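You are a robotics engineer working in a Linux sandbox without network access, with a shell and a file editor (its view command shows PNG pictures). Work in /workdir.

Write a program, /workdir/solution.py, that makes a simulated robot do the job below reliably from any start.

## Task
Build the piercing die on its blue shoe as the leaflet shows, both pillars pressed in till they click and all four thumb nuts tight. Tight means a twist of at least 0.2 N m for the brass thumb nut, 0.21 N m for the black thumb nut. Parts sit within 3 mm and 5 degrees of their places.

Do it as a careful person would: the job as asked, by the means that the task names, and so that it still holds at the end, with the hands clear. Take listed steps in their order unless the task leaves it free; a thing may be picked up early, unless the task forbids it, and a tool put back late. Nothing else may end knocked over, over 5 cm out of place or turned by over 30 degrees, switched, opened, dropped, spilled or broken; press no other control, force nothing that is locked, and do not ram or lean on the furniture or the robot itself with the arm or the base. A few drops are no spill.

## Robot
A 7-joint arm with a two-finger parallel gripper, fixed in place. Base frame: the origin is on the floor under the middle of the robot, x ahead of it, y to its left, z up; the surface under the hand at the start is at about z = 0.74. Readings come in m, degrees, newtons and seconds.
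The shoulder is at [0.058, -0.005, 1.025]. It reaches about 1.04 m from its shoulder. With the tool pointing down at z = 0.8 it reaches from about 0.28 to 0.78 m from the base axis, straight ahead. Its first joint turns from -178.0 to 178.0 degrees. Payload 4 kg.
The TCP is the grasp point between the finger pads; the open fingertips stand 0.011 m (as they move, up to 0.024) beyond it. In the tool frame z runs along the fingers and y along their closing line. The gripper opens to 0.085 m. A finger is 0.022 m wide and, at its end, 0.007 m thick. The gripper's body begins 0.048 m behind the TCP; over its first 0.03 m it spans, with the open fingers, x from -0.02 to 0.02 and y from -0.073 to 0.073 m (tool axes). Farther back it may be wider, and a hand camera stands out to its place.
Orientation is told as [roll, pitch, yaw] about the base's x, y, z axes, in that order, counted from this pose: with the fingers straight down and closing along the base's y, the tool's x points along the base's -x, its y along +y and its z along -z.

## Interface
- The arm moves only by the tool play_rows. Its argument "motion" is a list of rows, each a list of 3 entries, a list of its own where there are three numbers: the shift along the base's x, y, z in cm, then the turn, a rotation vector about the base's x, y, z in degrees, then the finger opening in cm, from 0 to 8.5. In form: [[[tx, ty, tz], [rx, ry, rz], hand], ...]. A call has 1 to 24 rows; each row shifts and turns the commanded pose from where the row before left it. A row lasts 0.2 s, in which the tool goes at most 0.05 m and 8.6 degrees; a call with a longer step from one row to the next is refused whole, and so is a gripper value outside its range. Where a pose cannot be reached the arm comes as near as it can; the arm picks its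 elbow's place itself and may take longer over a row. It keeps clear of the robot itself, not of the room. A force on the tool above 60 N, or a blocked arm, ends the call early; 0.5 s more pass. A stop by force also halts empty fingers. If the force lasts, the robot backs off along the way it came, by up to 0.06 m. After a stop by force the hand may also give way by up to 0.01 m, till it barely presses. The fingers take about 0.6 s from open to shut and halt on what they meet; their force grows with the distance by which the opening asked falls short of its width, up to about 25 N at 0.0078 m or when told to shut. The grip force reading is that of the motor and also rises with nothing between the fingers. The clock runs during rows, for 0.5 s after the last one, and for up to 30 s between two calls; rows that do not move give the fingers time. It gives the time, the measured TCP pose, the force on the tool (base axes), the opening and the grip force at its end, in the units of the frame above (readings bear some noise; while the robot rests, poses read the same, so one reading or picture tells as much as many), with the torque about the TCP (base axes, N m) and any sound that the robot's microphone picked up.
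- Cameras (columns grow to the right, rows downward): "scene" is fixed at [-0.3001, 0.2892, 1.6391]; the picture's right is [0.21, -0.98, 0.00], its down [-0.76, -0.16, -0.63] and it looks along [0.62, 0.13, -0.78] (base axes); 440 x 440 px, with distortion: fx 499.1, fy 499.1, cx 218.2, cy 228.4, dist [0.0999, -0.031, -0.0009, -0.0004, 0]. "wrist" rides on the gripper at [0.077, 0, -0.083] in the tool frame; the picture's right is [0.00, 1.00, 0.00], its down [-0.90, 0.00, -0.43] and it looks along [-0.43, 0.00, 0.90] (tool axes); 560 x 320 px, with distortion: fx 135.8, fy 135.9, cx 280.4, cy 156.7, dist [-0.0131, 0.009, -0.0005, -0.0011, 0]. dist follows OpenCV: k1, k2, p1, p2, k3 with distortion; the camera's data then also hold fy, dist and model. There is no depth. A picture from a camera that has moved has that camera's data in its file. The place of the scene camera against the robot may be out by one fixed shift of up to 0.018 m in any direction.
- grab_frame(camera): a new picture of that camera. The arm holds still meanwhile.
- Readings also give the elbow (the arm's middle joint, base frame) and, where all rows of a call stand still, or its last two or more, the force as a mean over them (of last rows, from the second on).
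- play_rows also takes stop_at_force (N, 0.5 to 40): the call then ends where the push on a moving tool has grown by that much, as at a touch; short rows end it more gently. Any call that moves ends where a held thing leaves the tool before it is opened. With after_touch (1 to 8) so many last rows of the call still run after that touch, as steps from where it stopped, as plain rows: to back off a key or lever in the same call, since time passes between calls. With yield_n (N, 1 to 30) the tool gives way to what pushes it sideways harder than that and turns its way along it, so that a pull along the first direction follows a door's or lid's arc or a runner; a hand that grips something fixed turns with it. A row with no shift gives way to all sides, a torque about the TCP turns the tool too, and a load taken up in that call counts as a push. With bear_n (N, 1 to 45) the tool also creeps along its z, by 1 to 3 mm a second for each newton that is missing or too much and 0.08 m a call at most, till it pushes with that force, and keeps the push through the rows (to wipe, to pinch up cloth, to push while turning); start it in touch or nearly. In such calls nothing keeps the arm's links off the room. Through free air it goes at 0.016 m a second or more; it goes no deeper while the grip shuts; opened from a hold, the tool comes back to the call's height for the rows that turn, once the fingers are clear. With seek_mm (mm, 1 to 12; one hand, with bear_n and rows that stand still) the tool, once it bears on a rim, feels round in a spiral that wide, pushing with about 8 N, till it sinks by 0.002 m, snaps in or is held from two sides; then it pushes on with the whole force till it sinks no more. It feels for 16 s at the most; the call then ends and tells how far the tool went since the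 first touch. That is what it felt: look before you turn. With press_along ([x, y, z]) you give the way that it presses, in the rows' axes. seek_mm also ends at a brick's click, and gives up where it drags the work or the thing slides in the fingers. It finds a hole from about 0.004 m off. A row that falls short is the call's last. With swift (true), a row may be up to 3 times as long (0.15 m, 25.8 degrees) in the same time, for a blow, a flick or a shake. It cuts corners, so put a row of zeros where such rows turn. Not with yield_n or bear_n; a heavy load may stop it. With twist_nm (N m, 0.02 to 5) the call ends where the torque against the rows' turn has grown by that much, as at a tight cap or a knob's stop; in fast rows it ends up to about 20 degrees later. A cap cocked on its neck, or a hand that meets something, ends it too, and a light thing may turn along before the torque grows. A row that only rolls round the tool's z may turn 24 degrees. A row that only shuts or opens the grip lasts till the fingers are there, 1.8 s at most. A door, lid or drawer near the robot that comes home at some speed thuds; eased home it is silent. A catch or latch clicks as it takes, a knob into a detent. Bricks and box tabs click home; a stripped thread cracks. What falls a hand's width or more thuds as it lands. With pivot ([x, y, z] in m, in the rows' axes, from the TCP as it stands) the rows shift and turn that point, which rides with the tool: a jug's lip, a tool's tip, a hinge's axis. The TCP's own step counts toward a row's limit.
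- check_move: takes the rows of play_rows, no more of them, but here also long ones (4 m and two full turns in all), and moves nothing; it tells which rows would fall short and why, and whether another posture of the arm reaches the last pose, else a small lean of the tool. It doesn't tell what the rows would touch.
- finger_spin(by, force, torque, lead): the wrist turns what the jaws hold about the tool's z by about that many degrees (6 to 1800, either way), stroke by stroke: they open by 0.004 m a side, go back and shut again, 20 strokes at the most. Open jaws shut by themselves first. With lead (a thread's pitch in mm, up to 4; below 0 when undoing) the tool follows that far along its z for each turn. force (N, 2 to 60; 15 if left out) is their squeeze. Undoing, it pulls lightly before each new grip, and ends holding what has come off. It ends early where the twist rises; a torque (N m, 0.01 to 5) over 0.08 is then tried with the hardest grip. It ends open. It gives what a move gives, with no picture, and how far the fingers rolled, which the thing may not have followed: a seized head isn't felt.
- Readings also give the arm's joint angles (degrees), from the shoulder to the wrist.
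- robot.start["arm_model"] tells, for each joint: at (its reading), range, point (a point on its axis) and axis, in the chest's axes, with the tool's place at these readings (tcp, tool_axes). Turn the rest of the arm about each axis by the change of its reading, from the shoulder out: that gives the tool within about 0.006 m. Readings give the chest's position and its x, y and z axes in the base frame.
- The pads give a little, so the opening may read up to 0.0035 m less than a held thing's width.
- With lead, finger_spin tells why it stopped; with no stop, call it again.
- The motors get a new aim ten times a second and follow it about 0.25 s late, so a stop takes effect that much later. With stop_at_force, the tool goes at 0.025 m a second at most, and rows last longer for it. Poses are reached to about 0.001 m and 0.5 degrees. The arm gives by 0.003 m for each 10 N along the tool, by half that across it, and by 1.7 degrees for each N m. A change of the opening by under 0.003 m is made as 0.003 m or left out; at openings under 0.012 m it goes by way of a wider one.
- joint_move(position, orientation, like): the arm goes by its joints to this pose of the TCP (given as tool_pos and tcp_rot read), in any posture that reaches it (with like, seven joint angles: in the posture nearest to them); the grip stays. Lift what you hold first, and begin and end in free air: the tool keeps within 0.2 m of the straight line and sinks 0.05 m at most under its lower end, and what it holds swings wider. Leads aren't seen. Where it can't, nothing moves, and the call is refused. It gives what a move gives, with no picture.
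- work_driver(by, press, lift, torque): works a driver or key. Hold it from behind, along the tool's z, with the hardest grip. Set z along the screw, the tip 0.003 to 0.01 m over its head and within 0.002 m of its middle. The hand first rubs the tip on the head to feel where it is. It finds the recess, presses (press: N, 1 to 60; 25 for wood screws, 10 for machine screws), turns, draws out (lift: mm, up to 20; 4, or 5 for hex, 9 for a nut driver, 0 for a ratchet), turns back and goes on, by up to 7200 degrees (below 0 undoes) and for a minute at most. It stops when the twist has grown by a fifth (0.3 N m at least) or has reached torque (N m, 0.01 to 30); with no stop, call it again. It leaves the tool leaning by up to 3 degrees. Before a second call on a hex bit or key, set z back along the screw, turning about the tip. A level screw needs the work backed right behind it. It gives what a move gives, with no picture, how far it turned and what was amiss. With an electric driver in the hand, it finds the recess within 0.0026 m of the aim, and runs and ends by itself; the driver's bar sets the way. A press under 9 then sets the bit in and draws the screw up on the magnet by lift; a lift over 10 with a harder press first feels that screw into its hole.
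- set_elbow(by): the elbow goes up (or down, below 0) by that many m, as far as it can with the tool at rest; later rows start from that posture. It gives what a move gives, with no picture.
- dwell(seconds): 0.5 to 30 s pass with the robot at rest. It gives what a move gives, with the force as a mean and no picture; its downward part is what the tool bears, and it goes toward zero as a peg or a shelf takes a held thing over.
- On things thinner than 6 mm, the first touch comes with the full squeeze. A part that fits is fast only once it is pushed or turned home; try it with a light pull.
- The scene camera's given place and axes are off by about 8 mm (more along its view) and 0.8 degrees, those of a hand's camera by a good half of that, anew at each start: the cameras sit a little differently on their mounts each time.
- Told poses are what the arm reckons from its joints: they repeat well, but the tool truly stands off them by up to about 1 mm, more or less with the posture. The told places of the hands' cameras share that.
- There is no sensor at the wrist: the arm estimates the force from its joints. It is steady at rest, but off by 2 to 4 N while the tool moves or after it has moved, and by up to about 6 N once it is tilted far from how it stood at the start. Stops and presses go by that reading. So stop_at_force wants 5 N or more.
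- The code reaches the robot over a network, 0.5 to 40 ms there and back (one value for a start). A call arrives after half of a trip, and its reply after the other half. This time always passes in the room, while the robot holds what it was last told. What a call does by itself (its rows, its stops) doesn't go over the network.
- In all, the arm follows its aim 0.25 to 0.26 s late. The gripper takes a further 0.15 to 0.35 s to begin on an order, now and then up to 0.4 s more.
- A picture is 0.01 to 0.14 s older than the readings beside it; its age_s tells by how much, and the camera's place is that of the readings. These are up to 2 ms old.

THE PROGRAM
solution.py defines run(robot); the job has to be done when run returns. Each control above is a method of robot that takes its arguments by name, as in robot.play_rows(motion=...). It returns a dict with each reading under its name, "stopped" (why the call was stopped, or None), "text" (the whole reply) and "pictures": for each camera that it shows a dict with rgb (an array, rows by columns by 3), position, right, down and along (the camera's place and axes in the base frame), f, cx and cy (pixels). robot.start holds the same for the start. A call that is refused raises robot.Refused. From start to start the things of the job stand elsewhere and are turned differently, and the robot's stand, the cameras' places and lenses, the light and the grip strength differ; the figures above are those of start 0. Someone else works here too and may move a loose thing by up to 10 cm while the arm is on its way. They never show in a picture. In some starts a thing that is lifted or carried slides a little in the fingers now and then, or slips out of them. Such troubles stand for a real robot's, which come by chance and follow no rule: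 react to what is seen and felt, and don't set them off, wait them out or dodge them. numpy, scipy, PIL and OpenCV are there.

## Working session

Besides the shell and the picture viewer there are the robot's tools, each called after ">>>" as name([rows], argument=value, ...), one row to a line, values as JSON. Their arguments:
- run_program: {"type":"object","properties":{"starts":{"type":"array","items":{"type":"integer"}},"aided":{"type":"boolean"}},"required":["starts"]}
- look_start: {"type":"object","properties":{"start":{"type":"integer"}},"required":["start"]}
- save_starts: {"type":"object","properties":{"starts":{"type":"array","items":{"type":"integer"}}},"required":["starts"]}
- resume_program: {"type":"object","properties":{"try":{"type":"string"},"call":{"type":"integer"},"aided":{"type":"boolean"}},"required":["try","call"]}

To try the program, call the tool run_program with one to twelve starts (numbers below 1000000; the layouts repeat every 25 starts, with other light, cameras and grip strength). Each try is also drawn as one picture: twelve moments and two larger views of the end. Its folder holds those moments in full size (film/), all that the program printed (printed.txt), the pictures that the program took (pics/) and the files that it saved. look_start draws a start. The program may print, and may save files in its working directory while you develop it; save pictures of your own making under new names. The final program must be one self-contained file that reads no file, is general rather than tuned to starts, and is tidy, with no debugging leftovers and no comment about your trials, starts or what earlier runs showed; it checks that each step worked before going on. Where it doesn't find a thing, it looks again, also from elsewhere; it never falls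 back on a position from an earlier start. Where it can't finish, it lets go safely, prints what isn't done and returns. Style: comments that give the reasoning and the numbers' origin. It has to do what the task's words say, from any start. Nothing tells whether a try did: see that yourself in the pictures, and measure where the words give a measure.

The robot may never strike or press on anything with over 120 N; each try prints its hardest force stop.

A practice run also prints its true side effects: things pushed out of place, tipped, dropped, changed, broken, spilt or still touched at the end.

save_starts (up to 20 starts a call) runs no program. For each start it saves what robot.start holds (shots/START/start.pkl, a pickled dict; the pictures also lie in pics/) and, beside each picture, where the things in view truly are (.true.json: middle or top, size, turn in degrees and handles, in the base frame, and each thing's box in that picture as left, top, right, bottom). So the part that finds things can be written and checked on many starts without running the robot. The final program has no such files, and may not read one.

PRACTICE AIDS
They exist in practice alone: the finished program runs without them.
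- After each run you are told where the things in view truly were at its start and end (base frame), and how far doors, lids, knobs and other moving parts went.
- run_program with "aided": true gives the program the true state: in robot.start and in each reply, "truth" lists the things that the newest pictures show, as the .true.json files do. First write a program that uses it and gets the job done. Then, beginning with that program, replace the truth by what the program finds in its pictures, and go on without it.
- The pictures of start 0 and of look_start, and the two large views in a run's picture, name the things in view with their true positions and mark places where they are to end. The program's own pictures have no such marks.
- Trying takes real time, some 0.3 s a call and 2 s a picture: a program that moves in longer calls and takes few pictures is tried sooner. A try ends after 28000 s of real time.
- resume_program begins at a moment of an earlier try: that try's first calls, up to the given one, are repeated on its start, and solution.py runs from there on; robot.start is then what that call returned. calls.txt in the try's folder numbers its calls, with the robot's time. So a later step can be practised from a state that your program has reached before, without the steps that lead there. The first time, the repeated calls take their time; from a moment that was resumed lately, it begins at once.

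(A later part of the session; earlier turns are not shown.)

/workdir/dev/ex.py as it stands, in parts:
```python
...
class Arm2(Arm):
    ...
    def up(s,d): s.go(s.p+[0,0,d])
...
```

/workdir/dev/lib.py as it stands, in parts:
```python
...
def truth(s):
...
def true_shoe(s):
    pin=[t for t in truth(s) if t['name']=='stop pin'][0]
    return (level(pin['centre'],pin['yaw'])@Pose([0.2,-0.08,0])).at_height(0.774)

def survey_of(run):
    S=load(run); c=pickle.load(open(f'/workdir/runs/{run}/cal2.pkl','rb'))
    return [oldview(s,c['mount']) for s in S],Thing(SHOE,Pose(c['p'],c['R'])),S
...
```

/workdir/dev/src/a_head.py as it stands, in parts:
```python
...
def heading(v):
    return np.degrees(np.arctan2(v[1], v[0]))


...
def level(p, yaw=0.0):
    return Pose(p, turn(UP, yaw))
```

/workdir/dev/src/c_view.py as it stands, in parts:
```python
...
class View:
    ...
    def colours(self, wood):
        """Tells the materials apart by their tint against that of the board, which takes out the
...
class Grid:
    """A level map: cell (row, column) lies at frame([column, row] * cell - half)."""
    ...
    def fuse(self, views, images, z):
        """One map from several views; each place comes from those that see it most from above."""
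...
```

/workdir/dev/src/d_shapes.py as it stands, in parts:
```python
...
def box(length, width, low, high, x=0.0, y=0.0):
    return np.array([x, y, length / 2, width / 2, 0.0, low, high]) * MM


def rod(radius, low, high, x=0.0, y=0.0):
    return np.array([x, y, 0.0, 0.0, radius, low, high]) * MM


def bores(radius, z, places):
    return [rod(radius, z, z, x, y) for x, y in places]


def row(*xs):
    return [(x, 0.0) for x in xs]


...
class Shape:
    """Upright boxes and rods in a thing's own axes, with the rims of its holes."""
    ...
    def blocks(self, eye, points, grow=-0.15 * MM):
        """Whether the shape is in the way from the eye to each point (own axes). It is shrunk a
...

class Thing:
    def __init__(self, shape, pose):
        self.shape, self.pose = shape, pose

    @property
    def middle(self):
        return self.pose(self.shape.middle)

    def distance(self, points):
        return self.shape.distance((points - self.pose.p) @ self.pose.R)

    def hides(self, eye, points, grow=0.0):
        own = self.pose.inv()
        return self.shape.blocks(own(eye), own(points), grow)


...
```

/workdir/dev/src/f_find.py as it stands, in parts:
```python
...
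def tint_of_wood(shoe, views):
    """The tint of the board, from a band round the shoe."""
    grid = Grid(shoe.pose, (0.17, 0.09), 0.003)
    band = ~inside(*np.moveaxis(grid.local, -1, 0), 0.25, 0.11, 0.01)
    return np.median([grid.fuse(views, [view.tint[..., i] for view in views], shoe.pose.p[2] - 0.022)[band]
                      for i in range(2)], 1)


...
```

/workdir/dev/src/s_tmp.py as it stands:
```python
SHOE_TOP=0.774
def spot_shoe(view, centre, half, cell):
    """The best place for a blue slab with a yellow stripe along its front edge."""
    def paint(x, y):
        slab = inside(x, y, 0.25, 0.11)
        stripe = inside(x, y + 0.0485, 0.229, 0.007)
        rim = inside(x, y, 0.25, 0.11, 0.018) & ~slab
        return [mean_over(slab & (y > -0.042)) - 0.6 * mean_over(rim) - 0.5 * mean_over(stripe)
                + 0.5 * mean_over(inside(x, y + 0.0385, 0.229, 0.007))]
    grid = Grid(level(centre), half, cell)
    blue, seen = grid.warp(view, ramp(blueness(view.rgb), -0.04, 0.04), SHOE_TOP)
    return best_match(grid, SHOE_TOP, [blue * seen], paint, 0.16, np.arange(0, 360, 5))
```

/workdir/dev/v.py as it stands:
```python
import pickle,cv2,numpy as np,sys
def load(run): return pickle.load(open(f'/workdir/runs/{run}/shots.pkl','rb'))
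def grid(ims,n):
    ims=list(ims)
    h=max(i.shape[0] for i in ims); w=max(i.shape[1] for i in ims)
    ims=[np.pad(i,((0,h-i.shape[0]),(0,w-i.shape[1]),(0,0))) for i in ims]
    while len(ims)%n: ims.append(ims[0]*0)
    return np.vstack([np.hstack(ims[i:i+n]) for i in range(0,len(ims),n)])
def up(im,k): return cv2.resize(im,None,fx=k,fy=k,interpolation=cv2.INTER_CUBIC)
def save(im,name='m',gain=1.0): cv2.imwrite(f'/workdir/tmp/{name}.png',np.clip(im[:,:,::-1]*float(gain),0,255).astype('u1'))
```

```bash
cd /workdir/dev; cat src/e_fit.py src/f_find.py
```

```text
# ---------------------------------------------------------------------------------------------
# Fitting shapes to the edges in pictures
# ---------------------------------------------------------------------------------------------


class Edges:
    """The edges of a thing in one view, each paired with the nearest step in colour."""

    def __init__(self, view, thing, radius, others=()):
        self.view = view
        eye = view.camera.p
        points, tangents, visible = thing.shape.outline(thing.pose.inv()(eye)[None])
        points, tangents = points[0, visible[0]], tangents[visible[0]]
        world = thing.pose(points)
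        pixels = view.project(world)
        along = view.project(thing.pose(points + 0.1 * MM * tangents)) - pixels
        # An edge that points at the camera has no direction in the picture.
        keep = view.sees(pixels) & (np.linalg.norm(along, axis=1) * view.pixel_size(thing.middle) > 0.03 * MM)
        for other in others:
            if other is not thing and keep.any():
                keep &= ~other.hides(eye, world + unit(eye - world) * MM)
        self.expected = int(keep.sum())
        points, pixels, normals = points[keep], pixels[keep], unit(along[keep])[:, ::-1] * [1, -1]
        offsets, found = self.steps(view, pixels, normals, radius)
        self.points, self.normals = points[found], normals[found]
        self.pixels = (pixels + offsets[:, None] * normals)[found]

    @staticmethod
    def steps(view, pixels, normals, radius):
        """How far along each normal the colour changes fastest, and whether that is a clear step."""
        if not len(pixels):
            return np.zeros(0), np.zeros(0, bool)
        s = np.arange(-radius - 1, radius + 1.01, 0.25)
        profile = view.sample(pixels[:, None] + s[:, None] * normals[:, None], how=cv2.INTER_CUBIC)
        slope = cv2.GaussianBlur(np.linalg.norm(profile[:, 4:] - profile[:, :-4], axis=2), (5, 1), 1.2)
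        s = s[3:-3]
        before, here, after = slope[:, :-2], slope[:, 1:-1], slope[:, 2:]
        peaks = np.where((here >= before) & (here > after), here * np.exp(-0.5 * (s / radius) ** 2), 0)
        best = np.arange(len(pixels)), peaks.argmax(1)
        a, b, c = before[best], here[best], after[best]
        offsets = s[best[1]] + 0.25 * np.clip((a - c) / (2 * (a - 2 * b + c) - 1e-9), -1, 1)
        # The grain of the wood changes a pixel by up to about 6 % from its neighbour.
        return offsets, (peaks[best] > 0) & (b > 3 + 0.08 * profile.mean((1, 2)))

    def misses(self, pose):
        """In pixels, across the edges."""
        return np.sum((self.view.project(pose(self.points)) - self.pixels) * self.normals, 1)


def evidence(view, thing, shifts, others):
    """For each shift of the thing, sums and counts over its edge points in sight: how well they lie
    on steps in colour that run their way, and how much of its colour is just inside and just
    outside of its outline."""
    eye, own = view.camera.p, thing.pose.inv()(view.camera.p)
    points, tangents, visible = thing.shape.outline(own[None])
    points, tangents = points[0, visible[0]], tangents[visible[0]]
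    keep = np.ones(len(points), bool)
    for other in others:
        keep &= ~other.hides(eye, thing.pose(points + unit(own - points) * 2 * MM))
    points, tangents = points[keep], tangents[keep]
    tx, ty = unit(view.project(thing.pose(points + 0.1 * MM * tangents)) - view.project(thing.pose(points))).T
    pixels = view.project(thing.pose(points) + shifts[:, None])
    xx, xy, yy = np.moveaxis(view.sample(pixels, view.slopes), -1, 0)
    across = np.sqrt(np.maximum((ty * ty - tx * tx) * (xx - yy) - 4 * tx * ty * xy, 0))
    seen = view.sees(pixels)
    sums = [(np.sum(seen * across / (across + 0.1), 1), seen.sum(1))]
    if thing.shape.colour not in view.layers:
        return np.array(sums + [np.zeros_like(sums[0])] * 2)
    aside = unit(np.cross(tangents, own - points)) * 1.5 * view.pixel_size(thing.middle)
    beside = np.stack([points + aside, points - aside])
    covered = thing.shape.blocks(own, own + 3 * (beside - own), 0.0)
    on_outline = covered[0] != covered[1]
    for side in (covered & on_outline, ~covered & on_outline):
        values = view.sample(view.project(thing.pose(beside[side]) + shifts[:, None]), view.layers[thing.shape.colour])
        weights = seen[:, np.nonzero(side)[1]]
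        sums.append((np.sum(values * weights, 1), weights.sum(1)))
    return np.array(sums)


def search(things, views, shifts, others=(), ground=None):
    """The best of the things (poses of one shape), each tried with all the shifts, and its score:
    about 0.6 for a thing that is there, under 0.3 for none. With a ground, they rest on it."""
    best = (None, -1.0)
    for thing in things:
        moves = shifts if ground is None else ground.rest(thing, shifts)
        # What is hidden is worked out once, in the middle of the shifts.
        central = moves[np.linalg.norm(shifts, axis=1).argmin()]
        thing = Thing(thing.shape, thing.pose.shifted(central))
        sums, counts = np.sum([evidence(view, thing, moves - central, others) for view in views], 0).swapaxes(0, 1)
        edge, within, without = sums / (counts + 0.1 * counts.max(1, keepdims=True) + 3)
        scores = 0.7 * edge + 0.3 * (within - without) if counts[1].any() else edge
        if scores.max() > best[1]:
            best = (Thing(thing.shape, thing.pose.shifted(moves[scores.argmax()] - central)), scores.max())
    return best


def lattice(reach, step, heights=(0.0,)):
    """Level shifts within reach."""
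    steps = np.arange(-round(reach / step), round(reach / step) + 1) * step
    shifts = box_corners(steps, steps, heights)
    return shifts[np.hypot(shifts[:, 0], shifts[:, 1]) < reach + step / 2]


def solve(misses, slack, start, radius):
    """Robust least squares for a step whose parts are expected to be within slack (0: fixed)."""
    free = slack > 0

    def spread(x):
        step = np.zeros(len(slack))
        step[free] = x * slack[free]
        return step

    def residuals(x):
        scaled = misses(spread(x)) / (radius / 5)
        return np.r_[np.sign(scaled) * np.sqrt(np.log1p(scaled ** 2)), x]

    return spread(least_squares(residuals, start[free] / slack[free], max_nfev=12).x)


def slack_of(shift_mm, turn_degrees):
    return np.r_[np.broadcast_to(shift_mm, 3) * MM, np.radians(np.broadcast_to(turn_degrees, 3))]


def refine(thing, views, slack, others=(), radii=(3, 2, 1.5), axes=None):
    """Fits the thing's pose to the views; it may move by about slack in the given axes (its own by
    default). Returns the pose and the share of its edges that lie within 0.7 px of a step."""
    axes = axes or Pose(thing.middle, thing.pose.R)
    carried = axes.inv() @ thing.pose
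    step, pose = np.zeros(6), thing.pose
    for radius in radii:
        edges = [Edges(view, Thing(thing.shape, pose), radius, [o for o in others if o is not thing])
                 for view in views]
        step = solve(lambda x: np.concatenate([e.misses(axes.nudged(x) @ carried) for e in edges]),
                     slack, step, radius)
        pose = axes.nudged(step) @ carried
    close = sum(np.sum(np.abs(e.misses(pose)) < 0.7) for e in edges)
    return pose, close / max(sum(e.expected for e in edges), 8)


def calibrate(shoe, views):
    """Fits the shoe's place (its height is known) and the hand camera's mount together, and
    returns the mount. The mount turns with the hand and the shoe does not, so views from
    several sides tell the two apart."""
    def misses(x):
        shoe.pose = start.nudged(x[:6])
        for view in views:
            view.remount(x[6:])
        return np.concatenate([e.misses(shoe.pose) for e in edges])

    slack = np.r_[slack_of((20, 20, 0), (0, 0, 10)), slack_of(5, 1), 1, 1, 1]
    start, step = shoe.pose, np.r_[np.zeros(6), views[0].mount]
    # Until the mount is known, the shoe seems to be somewhere else in each view.
    seeming = [search([shoe], [view], lattice(0.024, 0.002, np.arange(-4, 5) * 0.003))[0] for view in views]
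    edges = [Edges(view, Thing(SHOE, refine(guess, [view], slack_of(4, 1))[0]), 1.5)
             for view, guess in zip(views, seeming)]
    for radius in (30, 8, 3, 1.5, 1.5):
        step = solve(misses, slack, step, radius)
        misses(step)
        if radius <= 3:
            edges = [Edges(view, shoe, 1.5) for view in views]
    return step[6:]
# ---------------------------------------------------------------------------------------------
# Finding things
# ---------------------------------------------------------------------------------------------

TABLE_TOP = 0.74  # about; the touch on the shoe tells it exactly
SHOE_RISE = 0.034  # of the shoe's top over the table: a 12 mm board and the 22 mm shoe


def spot_shoe(view, grid, count=1):
    """The best places for a blue slab of the shoe's size on something that is not blue, with
    scores up to 1.3. Which way round it lies is left open."""
    def paint(x, y):
        slab, near, far = (inside(x, y, 0.25, 0.11, margin) for margin in (0, 0.008, 0.03))
        return (mean_over(inside(x, y, 0.24, 0.08)) + 0.3 * mean_over(slab)
                - 0.3 * mean_over(near & ~slab) - 1.5 * mean_over(far & ~near))
    blue, seen = grid.warp(view, ramp(blueness(view.rgb), -0.04, 0.04), TABLE_TOP + SHOE_RISE)
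    return best_matches(grid, TABLE_TOP + SHOE_RISE, blue * seen, paint, 0.18, np.arange(0, 180, 4), count)


def fit_shoe(view, rough):
    """The shoe in a view from above, or None. The yellow stripe tells its front from its back."""
    tries = [Thing(SHOE, rough @ level((0, 0, 0), yaw + flip)) for yaw in np.arange(-6, 7, 1.5) for flip in (0, 180)]
    shoe, _ = search(tries, [view], lattice(0.024, 0.002, (-0.006, 0, 0.006)))
    shoe.pose, share = refine(shoe, [view], slack_of((5, 5, 5), (0, 0, 3)))
    front, back = (np.median(blueness(view.sample(view.project(shoe.pose(box_corners(
        np.linspace(-0.1, 0.1, 21), [y], [0])))))) for y in (-0.0483, 0.0483))
    return shoe if share > 0.6 and front < -0.1 and back > 0 else None


def tint_of_wood(shoe, views):
    """The tint of the board, from a band round the shoe."""
    grid = Grid(shoe.pose, (0.17, 0.09), 0.003)
    band = ~inside(*np.moveaxis(grid.local, -1, 0), 0.25, 0.11, 0.01)
    return np.median([grid.fuse(views, [view.tint[..., i] for view in views], shoe.pose.p[2] - 0.022)[band]
                      for i in range(2)], 1)


class Ground:
    """A map of the heights that things can rest on."""

    def __init__(self, frame, table_top, things):
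        self.grid = Grid(frame, (0.7, 0.5), MM)
        self.heights = np.full(self.grid.local.shape[:2], table_top, np.float32)
        solids = [(thing.pose.p[2] + solid[6], thing, solid) for thing in things for solid in thing.shape.solids]
        for top, thing, solid in sorted(solids, key=lambda entry: entry[0]):
            x, y, hx, hy, radius = solid[:5]
            rim = ring_points(solid, 0, 2 * MM)[0] if radius else box_corners((x - hx, x + hx), (y - hy, y + hy), [0])
            cv2.fillConvexPoly(self.heights, cv2.convexHull(self.cells(thing.pose(rim)).astype(np.int32)), float(top))

    def cells(self, points):
        local = (points - self.grid.frame.p) @ self.grid.frame.R[:, :2]
        return np.clip(np.round((local + self.grid.half) / MM), 0, np.array(self.heights.shape[::-1]) - 1).astype(int)

    def under(self, points):
        cells = self.cells(points)
        return self.heights[cells[..., 1], cells[..., 0]]

    def rest(self, thing, shifts):
        """The shifts with the rise or fall that puts the thing on the ground."""
        points = thing.pose(thing.shape.corners) + shifts[:, None]
        return shifts + (self.under(points) - points[..., 2]).max(1)[:, None] * UP


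def spot(shape, views, grid, z, count):
    """Places where a patch of the shape's colour and size stands out from its surroundings."""
    length, width = shape.size[:2]

    def paint(x, y):
        body, near, far = (np.hypot(x, y) < width / 2 + margin if shape.round else inside(x, y, length, width, margin)
                           for margin in (0, 0.003, 0.011))
        return mean_over(body) - 0.7 * mean_over(far & ~near)
    layer = grid.fuse(views, [view.layers[shape.colour] for view in views], z)
    yaws = [0] if shape.round else np.arange(0, 180, 4)
    matches = best_matches(grid, z, layer, paint, np.hypot(length, width) / 2 + 0.015, yaws, count)
    return [pose for pose, score in matches if score > 0.2]


def best_views(views, point, count):
    """The nearest views that show the point."""
    showing = [view for view in views if view.sees(view.project(point))]
    return sorted(showing, key=lambda view: np.linalg.norm(view.camera.p - point))[:count]


def placed(shape, middle, R):
    return Thing(shape, Pose(middle - R @ shape.middle, R))


def leanings(tilts, step):
    """Rotations that lean the z axis by each of the tilts, in directions about step degrees apart."""
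    return [turn(bearing(way), tilt) for tilt in tilts
            for way in np.linspace(0, 360, max(1, round(360 * np.sin(np.radians(tilt)) / step)), endpoint=False)]


def stances(shape, rough, tipped):
    """The ways a thing may lie at a rough place: flat on its foot or, if tipped, any other way."""
    if shape.round:
        same_ends = len(shape.solids) == 1
        turns = leanings(np.arange(15, 91 if same_ends else 181, 15), 18) if tipped else [np.eye(3)]
    else:
        # A plate can hang over the board's 12 mm edge by an end or by a side.
        leans = [(0, -9), (0, -5), (0, 5), (0, 9), (-18, 0), (18, 0)] if tipped else [(0, 0)]
        turns = [rough.R @ turn(UP, yaw) @ turn([0, 1, 0], pitch) @ turn([1, 0, 0], roll)
                 for yaw in np.arange(-4.5, 5, 1.5) for roll, pitch in leans]
    return [placed(shape, rough.p, R) for R in turns]
```

```bash
cd /workdir/dev; cat lib.py ex3.py t8.py; cat ../solution.py
```

```text
import glob,pickle,time,json,sys,os
sys.path.insert(0,'/workdir/dev')
for _f in sorted(glob.glob('/workdir/dev/src/[a-r]_*.py')): exec(compile(open(_f).read(),_f,'exec'))
from v import grid,up,save,load
def oldview(s,mount=np.zeros(9)):
    r=s['read']; T=Pose(r['tool_pos'],Rotation.from_euler('xyz',r['tcp_rot'],degrees=True).as_matrix()@TOOL_DOWN)
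    return View(s,T,r['width'],mount)
def draw(view,things,k=3,others=(),crop=None,mask=True,gain=1.3):
    im=np.clip(up(view.rgb,k)*gain,0,255).astype('u1').copy()
    if mask:
        for c in cv2.findContours(cv2.resize(view.free,None,fx=k,fy=k,interpolation=cv2.INTER_NEAREST),cv2.RETR_LIST,cv2.CHAIN_APPROX_SIMPLE)[0]: cv2.polylines(im,[c],True,(255,0,255),1)
    for t in things:
        P,T,vis=t.shape.outline(t.pose.inv()(view.camera.p)[None]); W=t.pose(P[0,vis[0]])
        for o in others:
            if o is not t: W=W[~o.hides(view.camera.p,W+unit(view.camera.p-W)*MM)]
        for u in view.project(W):
            if abs(u).max()<2000: cv2.circle(im,tuple(np.round(((u+.5)*k-.5)*16).astype(int)),14,(0,255,0),-1,cv2.LINE_AA,4)
    if crop is not None:
        c=np.round((view.project(crop[0])+.5)*k).astype(int); h=crop[1]*k
        im=np.pad(im,((h,h),(h,h),(0,0))); c=np.clip(c,0,[im.shape[1]-2*h,im.shape[0]-2*h]); im=im[c[1]:c[1]+2*h,c[0]:c[0]+2*h]
    return im
def truth(s):
    out=[]
    for k in (s%25,s%25+25):
        for c in('scene','wrist'):
            f=f'/workdir/shots/{k}/pics/000_{c}.true.json'
            if os.path.exists(f):
                for t in json.load(open(f))['things']:
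                    if not any(t['name']==o['name'] and np.linalg.norm(np.subtract(t['centre'],o['centre']))<0.006 for o in out): out.append(t)
    return out
def true_shoe(s):
    pin=[t for t in truth(s) if t['name']=='stop pin'][0]
    return (level(pin['centre'],pin['yaw'])@Pose([0.2,-0.08,0])).at_height(0.774)

def survey_of(run):
    S=load(run); c=pickle.load(open(f'/workdir/runs/{run}/cal2.pkl','rb'))
    return [oldview(s,c['mount']) for s in S],Thing(SHOE,Pose(c['p'],c['R'])),S
RUNS=['014_start0']+[f'015_start{i}' for i in (1,2,3,4,30,6,7)]+['014_start8']+[f'015_start{i}' for i in (9,10,11,12)]
def start_of(r): return int(r.split('start')[1])
from lib import *
T0=time.time()
class Ex:
    def __init__(s,robot):
        s.robot=robot; s.arm=Arm(robot); s.mount=np.zeros(6); s.shots=[]; s.f=open('log.txt','w')
    def log(s,*a): print(round(s.arm.reply['time']),round(time.time()-T0),*a,file=s.f,flush=True)
    def look(s,tag=''):
        p=dict(s.robot.grab_frame(camera='wrist')['pictures']['wrist']); p['tag']=tag; p['read']={k:v for k,v in s.arm.reply.items() if k not in('pictures','text','truth')}; s.shots.append(p)
        return View(p,s.arm.pose,s.arm.width,s.mount)
    def go(s,T):
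        a=s.arm; z=max(a.aim.p[2],T.p[2])
        path=sweep(a.aim,T) if abs(a.aim.p[2]-T.p[2])<0.03 or T.p[2]>0.91 and a.aim.p[2]>0.91 else line(a.aim,a.aim.at_height(z),.04)+sweep(a.aim.at_height(z),T.at_height(z))+line(T.at_height(z),T,.04)
        ok=a.play(path+[T,T])
        if not ok or np.linalg.norm(a.pose.p-T.p)>0.003: s.log('SHORT',a.reply['text'][:400])
    def view(s,target,d,yaw,tag,spread=(0,15,-15,30,-30)):
        for pitch in (0,-10,10,-20,20,-30,30):
            for dy in spread:
                T=tool_pose((0,0,0),yaw+dy,pitch); T=T.shifted(target-d*T.axis-T(CAMERA_AT))
                if in_reach(T,0.01):
                    s.go(T); return s.look(tag)
        s.log('no view',tag)
def survey(robot):
    e=Ex(robot); a=e.arm
    e.log('clock',time.time())
    rough,sc=spot_shoe(View(robot.start['pictures']['scene']),Grid(level((0.35,0,0)),(0.6,0.85),0.005))
    yaw=rough.yaw+90
    if abs(wrap(yaw-heading(rough.p)-180))>90: yaw+=180
    v=e.view(rough.p,0.3,yaw,'first')
    rough,sc2=spot_shoe(v,Grid(level(rough.p),(0.3,0.3),0.003))
    shoe=fit_shoe(v,rough); e.log('shoe',sc,sc2,shoe and (shoe.pose.p,shoe.pose.yaw))
    if shoe is None:
        pickle.dump(e.shots,open('shots.pkl','wb')); print('no shoe'); return
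    S=shoe.pose; out=S.yaw-90; V=[v]
    az=heading(S.p-SHOULDER)+180
    for dy in (-120,-40,40,120):
        V.append(e.view(S.p,0.17,az+dy,'cal'))
    e.mount=calibrate(shoe,V,0.01,(3,2,1.5)); S=shoe.pose; e.log('cal',e.mount.round(4),S.p.round(4),S.yaw)
    a.opening=0.0; T=tool_pose(S([0,-0.02,0.02+fingertip(0)]),out+90 if abs(wrap(out+90-az))<100 else out-90); e.go(T.raised(0.04)); a.move(T.raised(-0.012),0.02); a.feel([0,0,-0.02]); z=a.pose.p[2]-fingertip(0); e.log('touch',z,a.force,a.width,a.stopped)
    a.move(a.aim.raised(0.06)); a.opening=FULL_OPEN
    shoe.pose=shoe.pose.at_height(z); e.mount=calibrate(shoe,V,0.01,(2,1.5)); S=shoe.pose; e.log('cal',e.mount.round(4),S.p.round(4),S.yaw)
    for x,y in ((110,90),(330,90),(330,-130),(110,-130),(-110,-130),(-330,-130),(-330,90),(-110,90)):
        e.view(S([x*MM,y*MM,-0.022]),0.26,S.yaw-90,'survey')
    pickle.dump(e.shots,open('shots.pkl','wb')); pickle.dump(dict(mount=e.mount,p=S.p,R=S.R,scene=robot.start['pictures']['scene'],wrist=robot.start['pictures']['wrist']),open('cal.pkl','wb'))
    e.log('end',time.time())
    return e
from lib import *
for r in RUNS[:4]:
    V,shoe,S=survey_of(r); t=time.time(); V=V[5:]
    wood=tint_of_wood(shoe,V)
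    for v in V: v.colours(wood)
    zb=shoe.pose.p[2]-0.022
    g=Grid(shoe.pose@level((0,-0.02,0)),(0.5,0.27),0.002)
    m=g.fuse(V,[v.layers['board'] for v in V],zb)>0.5
    n,lab,st,_=cv2.connectedComponentsWithStats(cv2.morphologyEx(m.astype('u1'),cv2.MORPH_OPEN,np.ones((5,5))))
    c,sz,an=cv2.minAreaRect(np.argwhere(lab==1+st[1:,4].argmax())[:,::-1].astype('f4')); 
    board=Thing(BOARD,level(g.at(c,zb),shoe.pose.yaw+wrap(4*an)/4))
    board.pose,sh=refine(board,V,slack_of((5,5,0),(0,0,1)),[shoe],radii=(4,2,1.5))
    print(r,wood.round(2),np.round(sz)*2,(shoe.pose.inv()(board.pose.p)*1000).round(1),round(sh,2))
    rough=spot(RACK,V,g,zb+0.03,1)[0]; rack,sc=search([Thing(RACK,rough@level((0,0,0),y)) for y in np.arange(-4.5,5,1.5)],best_views(V,rough.p,3),lattice(0.012,0.002))
    rack.pose,sh=refine(rack,best_views(V,rough.p,3),slack_of((3,3,3),(0,0,2))); print(' rack',(shoe.pose.inv()(rack.pose.p)*1000).round(1),round(rack.pose.yaw-shoe.pose.yaw,1),round(sc,2),round(sh,2))
    G=Ground(shoe.pose,zb-0.012,[shoe,board,rack])
    for shape,n in ((BLOCK,1),(STRIPPER,1),(HOLDER,1),(SHANK,1),(SPRING,2),(BRASS_NUT,2),(BLACK_NUT,2),(BUTTON,3)):
        out=[]
        for rough in spot(shape,V,g,zb+min(shape.solids[0,6],0.03)*0.8,n+4):
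            vs=best_views(V,rough.p,3)
            if not vs: continue
            th,sc=search(stances(shape,rough,False),vs,lattice(0.008 if shape is not SPRING else 0.016,0.001 if shape.round else 0.002),[shoe,rack],G)
            tr=min(truth(start_of(r)),key=lambda t:np.linalg.norm(t['centre']-th.middle)); d=np.linalg.norm(tr['centre']-th.middle)
            out.append(f"{sc:.2f}:{tr['name'].split()[0 if 'nut' in tr['name'] or 'plate' in tr['name'] else 1][:5] if d<0.02 else '-'}{'' if d>0.02 else round(d*1000)}")
        print('  ',shape.name,*out)
    print(time.time()-t)
import sys; sys.path.insert(0,'/workdir/dev')
from ex3 import *
def run(robot):
    survey(robot)
```

View /workdir/start0/pics/000_scene.png

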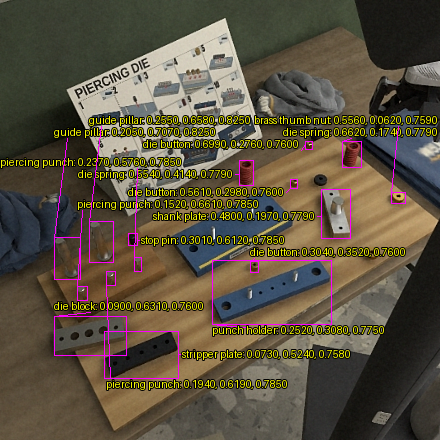

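```bash
cd /workdir/dev; cat v.py; python3 - <<'E'
from lib import *
import json
print(json.dumps(json.load(open('/workdir/shots/0/pics/000_scene.true.json'))['things'][:3]))
V,shoe,S=survey_of('014_start0')
save(grid([np.clip(v.rgb*1.3,0,255).astype('u1') for v in V[5:]],2))
print(S[0]['read'].keys())
E
```

```text
import pickle,cv2,numpy as np,sys
def load(run): return pickle.load(open(f'/workdir/runs/{run}/shots.pkl','rb'))
def grid(ims,n):
    ims=list(ims)
    h=max(i.shape[0] for i in ims); w=max(i.shape[1] for i in ims)
    ims=[np.pad(i,((0,h-i.shape[0]),(0,w-i.shape[1]),(0,0))) for i in ims]
    while len(ims)%n: ims.append(ims[0]*0)
    return np.vstack([np.hstack(ims[i:i+n]) for i in range(0,len(ims),n)])
def up(im,k): return cv2.resize(im,None,fx=k,fy=k,interpolation=cv2.INTER_CUBIC)
def save(im,name='m',gain=1.0): cv2.imwrite(f'/workdir/tmp/{name}.png',np.clip(im[:,:,::-1]*float(gain),0,255).astype('u1'))
[{"name": "die spring", "centre": [0.554, 0.414, 0.779], "size": [0.032, 0.03, 0.055], "yaw": 138.0, "tilt": 0, "foot_top_z": [0.752, 0.807], "box": [239, 160, 253, 185]}, {"name": "die spring", "centre": [0.662, 0.174, 0.779], "size": [0.032, 0.03, 0.055], "yaw": 73.0, "tilt": 0, "foot_top_z": [0.752, 0.807], "box": [342, 141, 361, 167]}, {"name": "die block", "centre": [0.09, 0.631, 0.76], "size": [0.128, 0.044, 0.016], "yaw": -66.0, "tilt": 0, "foot_top_z": [0.752, 0.768], "box": [54, 316, 126, 355]}]
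dict_keys(['stopped', 'time', 'tool_pos', 'tcp_rot', 'wrist_force', 'mean force', 'torque', 'width', 'grip_force', 'joint angles', 'elbow', "joints allow a turn about the tool's z of", 'chest position', 'chest axes'])
```

View /workdir/tmp/m.png

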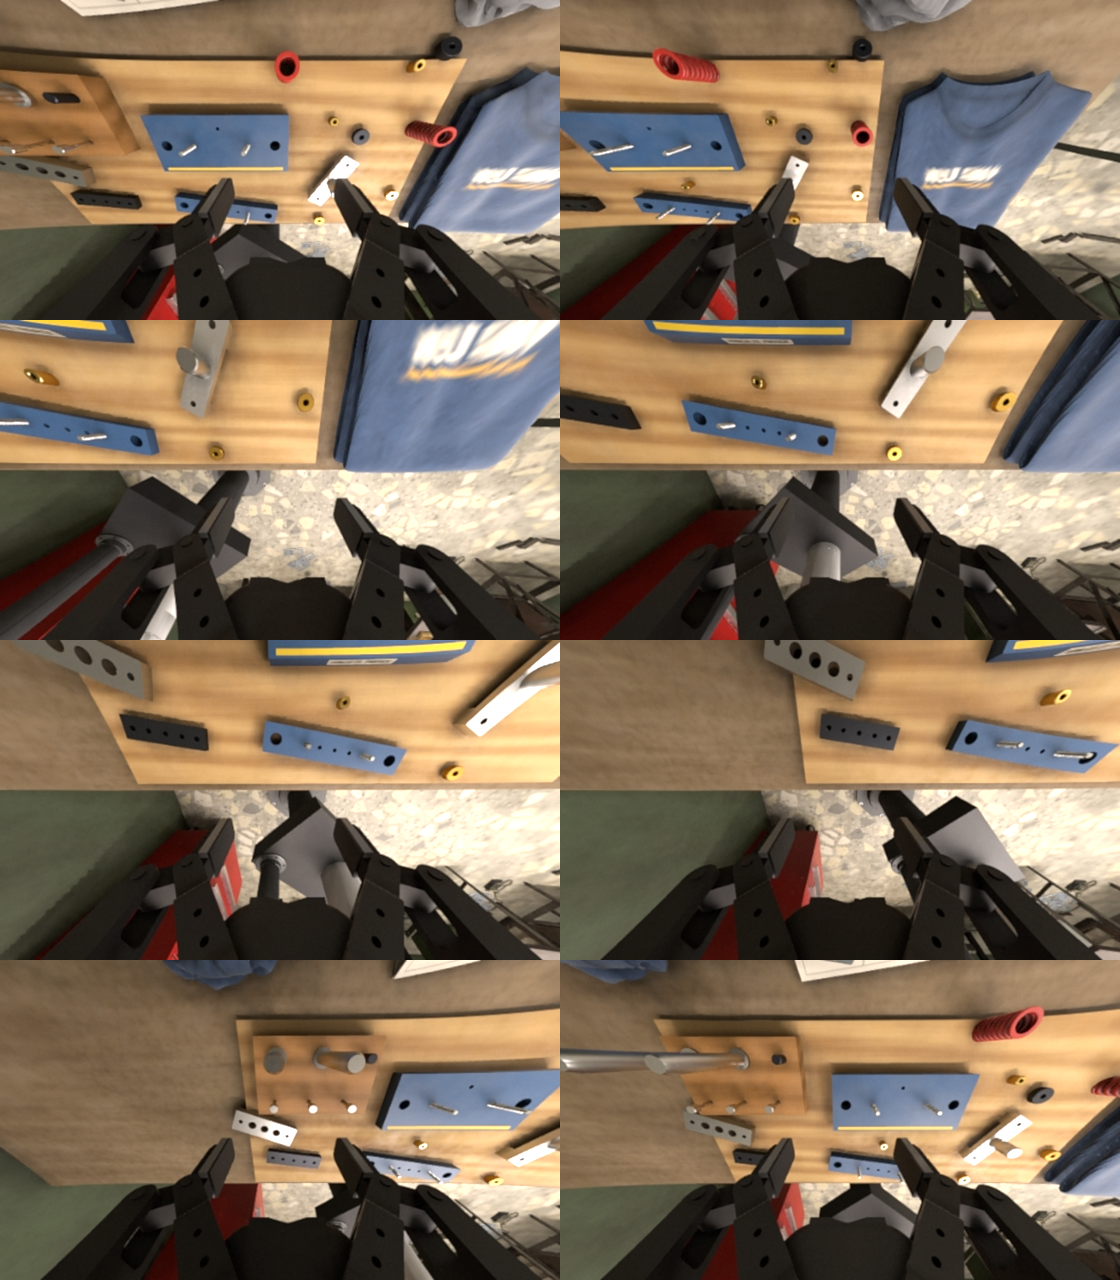

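```bash
cd /workdir; ls runs/013_start10 runs/013_start10/film | head -40; cd dev; python3 - <<'E'
from lib import *
for s in range(25):
    S=true_shoe(s); I=S.inv()
    out=[]
    for t in truth(s):
        c=I(t['centre'])*1000
        if t['tilt']>2 or t['foot_top_z'][0]<0.7505 :
            out.append(f"{t['name'].replace(' thumb','').replace('die ','')}({c[0]:.0f},{c[1]:.0f},z{(t['centre'][2]-.74)*1000:.0f},t{t['tilt']},r{np.hypot(*(np.array(t['centre'])-SHOULDER)[:2]):.2f})")
    rr=[np.hypot(*(np.array(t['centre'])-SHOULDER)[:2]) for t in truth(s)]
    print(s,S.p[:2].round(2),round(S.yaw),'r%.2f az%.0f'%(np.hypot(*(S.p-SHOULDER)[:2]),heading(S.p-SHOULDER)),'n',len(rr),'%.2f-%.2f'%(min(rr),max(rr)),*out)
E
```

```text
runs/013_start10:
calls.txt
film
film.png
log.txt
pics
printed.txt
shots.pkl
solution.py

runs/013_start10/film:
00_497s.png
01_556s.png
02_618s.png
03_687s.png
04_724s.png
05_762s.png
06_804s.png
07_848s.png
08_895s.png
09_1000s.png
10_1000s.png
11_1000s.png
0 [0.39 0.41] -45 r0.53 az52 n 16 0.37-0.73
1 [0.39 0.41] -45 r0.53 az52 n 16 0.35-0.73
2 [0.49 0.38] -45 r0.58 az41 n 16 0.39-0.82 spring(272,182,z15,t90,r0.82) stripper plate(-410,2,z15,t9,r0.69)
3 [ 0.52 -0.08] -90 r0.46 az-9 n 16 0.30-0.61
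4 [ 0.52 -0.13] -90 r0.47 az-15 n 16 0.32-0.63
5 [ 0.52 -0.13] -90 r0.47 az-15 n 16 0.32-0.71 button(242,152,z8,t90,r0.71)
6 [ 0.52 -0.13] -90 r0.47 az-15 n 16 0.31-0.75 spring(278,174,z15,t90,r0.75)
7 [0.42 0.45] -45 r0.58 az51 n 16 0.42-0.77
8 [ 0.52 -0.03] -90 r0.46 az-3 n 16 0.28-0.69 button(302,149,z8,t90,r0.69)
9 [ 0.52 -0.13] -90 r0.47 az-15 n 16 0.32-0.69
10 [0.52 0.07] -90 r0.46 az9 n 16 0.30-0.68
11 [0.52 0.07] -90 r0.46 az9 n 16 0.32-0.68 brass nut(351,146,z10,t28,r0.66)
12 [0.42 0.45] -45 r0.58 az51 n 16 0.39-0.77
13 [0.42 0.38] -45 r0.53 az47 n 16 0.37-0.72
14 [0.42 0.38] -45 r0.53 az47 n 16 0.37-0.70
15 [0.42 0.45] -45 r0.58 az51 n 16 0.37-0.77
16 [0.46 0.41] -45 r0.58 az46 n 16 0.39-0.74
17 [0.53 0.34] -45 r0.58 az37 n 16 0.39-0.80
18 [0.42 0.38] -45 r0.53 az47 n 16 0.38-0.70
19 [0.46 0.41] -45 r0.58 az46 n 16 0.43-0.74
20 [0.52 0.02] -90 r0.46 az3 n 16 0.28-0.70 spring(327,180,z15,t90,r0.70)
21 [0.42 0.38] -45 r0.53 az47 n 16 0.33-0.70
22 [0.46 0.34] -45 r0.53 az41 n 16 0.37-0.73
23 [0.49 0.38] -45 r0.58 az41 n 16 0.39-0.79
24 [0.49 0.38] -45 r0.58 az41 n 16 0.42-0.80
```

```bash
cd /workdir/dev; python3 - <<'E'
from lib import *
ims=[cv2.imread(f)[:,:,::-1] for f in sorted(glob.glob('/workdir/runs/013_start10/film/*.png'))]
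print([i.shape for i in ims][:3], ims[-1].shape)
save(grid([ims[i] for i in (1,2,4,10)],2))
E
```

```text
[(400, 640, 3), (400, 640, 3), (400, 640, 3)] (400, 640, 3)
```

View /workdir/tmp/m.png

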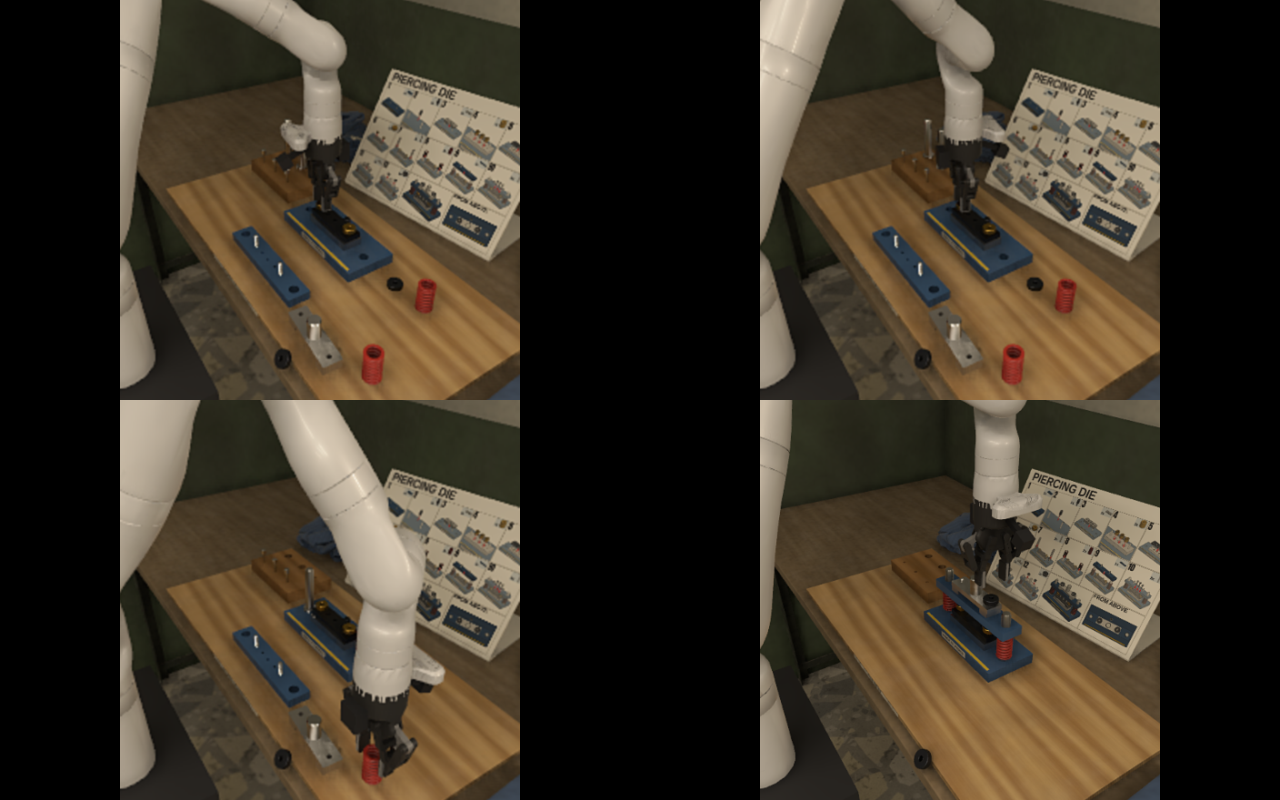

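```bash
cd /workdir/dev; python3 - <<'E'
from lib import *
ims=[cv2.imread(f)[:,:,::-1] for f in sorted(glob.glob('/workdir/runs/013_start10/film/*.png'))]
cs={1:(320,160),2:(325,160),4:(385,315),10:(365,125),0:(320,160),3:(320,160)}
out=[]
for i in (1,2,4,10):
    x,y=cs[i]; out.append(np.clip(255*(up(ims[i][y-70:y+70,x-65:x+65],4)/255.)**0.55,0,255).astype('u1'))
save(grid(out,2))
E
grep -n -i "camera" ex.py ex2.py | head
```

```text
ex.py:20:        g=s.robot.grab_frame(camera=cam)
ex2.py:11:        p=dict(s.robot.grab_frame(camera=cam)['pictures'][cam]); p['tag']=tag; p['read']={k:v for k,v in s.reply.items() if k not in('pictures','text')}; s.shots.append(p); pickle.dump(s.shots,open('shots.pkl','wb'))
```

View /workdir/tmp/m.png

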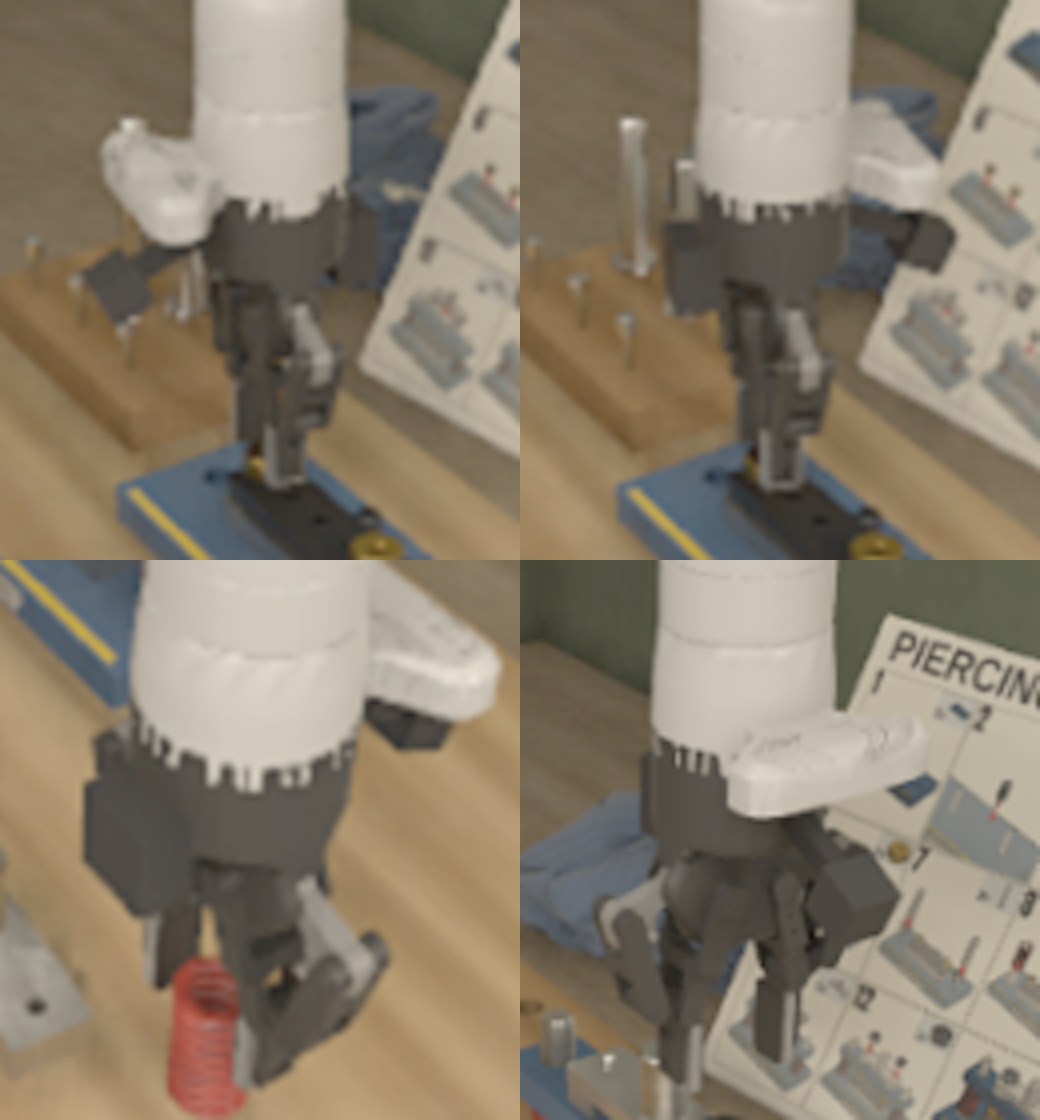

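```bash
cd /workdir/dev
rm -f src/s_tmp.py
python3 - <<'E'
import re
p='src/d_shapes.py'; s=open(p).read()
i=s.index("class Thing:")
s=s[:i]+'''class Part(Shape):
    """A part of the die; its frame is on the face that it will sit on. The fingers take its first
    solid, `depth` mm down from the top. `racked` is the frame's height over the rack, if it has a
    place there."""

    def __init__(self, name, colour, solids, rims=(), spacing=3.0, depth=8.0, racked=None):
        super().__init__(name, colour, solids, rims, spacing)
        _, _, _, half_width, radius, self.foot, self.top = self.solids[0]
        self.width, self.depth, self.racked = 2 * (half_width + radius), depth * MM, racked
        self.reversible = len(solids) == 1 and self.round


class Thing:
    def __init__(self, shape, pose):
        self.shape, self.pose = shape, pose

    @property
    def middle(self):
        return self.pose(self.shape.middle)

    def distance(self, points):
        return self.shape.distance((points - self.pose.p) @ self.pose.R)

    def hides(self, eye, points, grow=0.0):
        own = self.pose.inv()
        return self.shape.blocks(own(eye), own(points), grow)


# The shoe's frame is on its top face: x along it, y towards the stop pin, away from the stripe.
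SHOE = Shape("shoe", "blue", [box(250, 110, -22, 0), box(229, 6.4, 0, 1, y=-48.4),
                              rod(3.9, 0, 39, -50), rod(3.9, 0, 39, 50)],
             bores(9.1, 0, row(-100, 100)) + bores(2.6, 0, [(0, 32)]), spacing=6)
BOARD = Shape("board", None, [box(800, 370, -12, 0)], spacing=15)
TABLE = Shape("table", None, [box(3000, 3000, -50, 0)], spacing=500)
RACK = Shape("rack", "rack", [box(195, 125, -30, 0)], spacing=6)
# The leaflet's frame is on its foot line, with z up along its face, which leans back by 30 degrees.
LEAFLET = Shape("leaflet", None, [box(460, 150, -50, 320, y=75)], spacing=100)

PIN = Part("stop pin", "grey", [rod(7, 0, 22), rod(2.5, -16, 0)], depth=15, racked=0.0)
BLOCK = Part("die block", "grey", [box(128, 44, 0, 16)],
             bores(3.7, 16, row(-50, 50)) + bores(7.7, 16, row(-26, 0, 26)), spacing=5, depth=13)
BUTTON = Part("die button", "brass", [rod(7.8, 0, 16)], bores(3.2, 16, row(0)) + bores(3.2, 0, row(0)))
STRIPPER = Part("stripper plate", "grey", [box(128, 36, 0, 13)],
                bores(3.7, 13, row(-50, 50)) + bores(3.2, 13, row(-26, 0, 26)), spacing=5, depth=9)
BRASS_NUT = Part("brass thumb nut", "brass", [rod(12.8, 5, 14), rod(8, 0, 5)],
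                 bores(3.5, 14, row(0)) + bores(3.5, 0, row(0)), depth=9)
PILLAR = Part("guide pillar", "grey", [rod(9.2, 5, 105), rod(15, 0, 5), rod(9, -18, 0)],
              spacing=4, depth=40, racked=0.0)
SPRING = Part("die spring", "red", [rod(15.5, 0, 55)], bores(10.2, 55, row(0)) + bores(10.2, 0, row(0)),
              spacing=4, depth=20)
HOLDER = Part("punch holder", "blue", [box(240, 46, 0, 18), rod(3.9, 18, 46, -50), rod(3.9, 18, 46, 50)],
              bores(9.4, 18, row(-100, 100)) + bores(2.7, 18, row(-26, 0, 26)), spacing=6, depth=14)
PUNCH = Part("piercing punch", "grey", [rod(6.5, 0, 9), rod(2.5, -57, 0)], racked=0.027)
SHANK = Part("shank plate", "grey", [box(128, 36, 0, 20.5), rod(12, 20.5, 55)],
             bores(3.7, 20.5, row(-50, 50)), spacing=5, depth=12)
BLACK_NUT = Part("black thumb nut", "grey", [rod(14.8, 5, 14), rod(9, 0, 5)],
                 bores(3.5, 14, row(0)) + bores(3.5, 0, row(0)), depth=9)

# The leaflet's steps: the part, its places on the shoe, the height of its seat, and how far over
# the seat it begins to go into its hole or onto its studs (all in mm).
STEPS = [(PIN, [(0, 32)], 0, 16), (BLOCK, row(0), 0, 39), (BUTTON, row(-26, 0, 26), 0, 16),
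         (STRIPPER, row(0), 16, 23), (BRASS_NUT, row(-50, 50), 29, 10), (PILLAR, row(-100, 100), 0, 18),
         (SPRING, row(-100, 100), 5.5, 100), (HOLDER, row(0), 60.5, 45), (PUNCH, row(-26, 0, 26), 78.5, 57),
         (SHANK, row(0), 78.5, 28), (BLACK_NUT, row(-50, 50), 99, 8)]
'''
open(p,'w').write(s)
E
python3 - <<'E'
from lib import *
ims=[]
for r in ('015_start2','015_start6','014_start8','015_start11'):
    V,shoe,S=survey_of(r)
    wood=tint_of_wood(shoe,V[5:])
    for v in V: v.colours(wood)
    g=Grid(shoe.pose@level((0,0.2,0)),(0.5,0.12),0.002)
    z=shoe.pose.p[2]-0.034
    m=np.dstack([g.fuse(V[5:],[v.rgb[...,i] for v in V[5:]],z) for i in range(3)])
    m2=np.dstack([g.fuse(V[:5],[v.rgb[...,i] for v in V[:5]],z) for i in range(3)])
    pale=g.fuse(V[:5],[-(v.tint-wood).sum(2).astype('f4') for v in V[:5]],z)
    ims+= [m[::-1],m2[::-1],np.dstack([np.clip(pale*400,0,255)]*3)[::-1]]
save(grid([np.clip(i,0,255).astype('u1') for i in ims],3))
E
```

```text
(no output)
```

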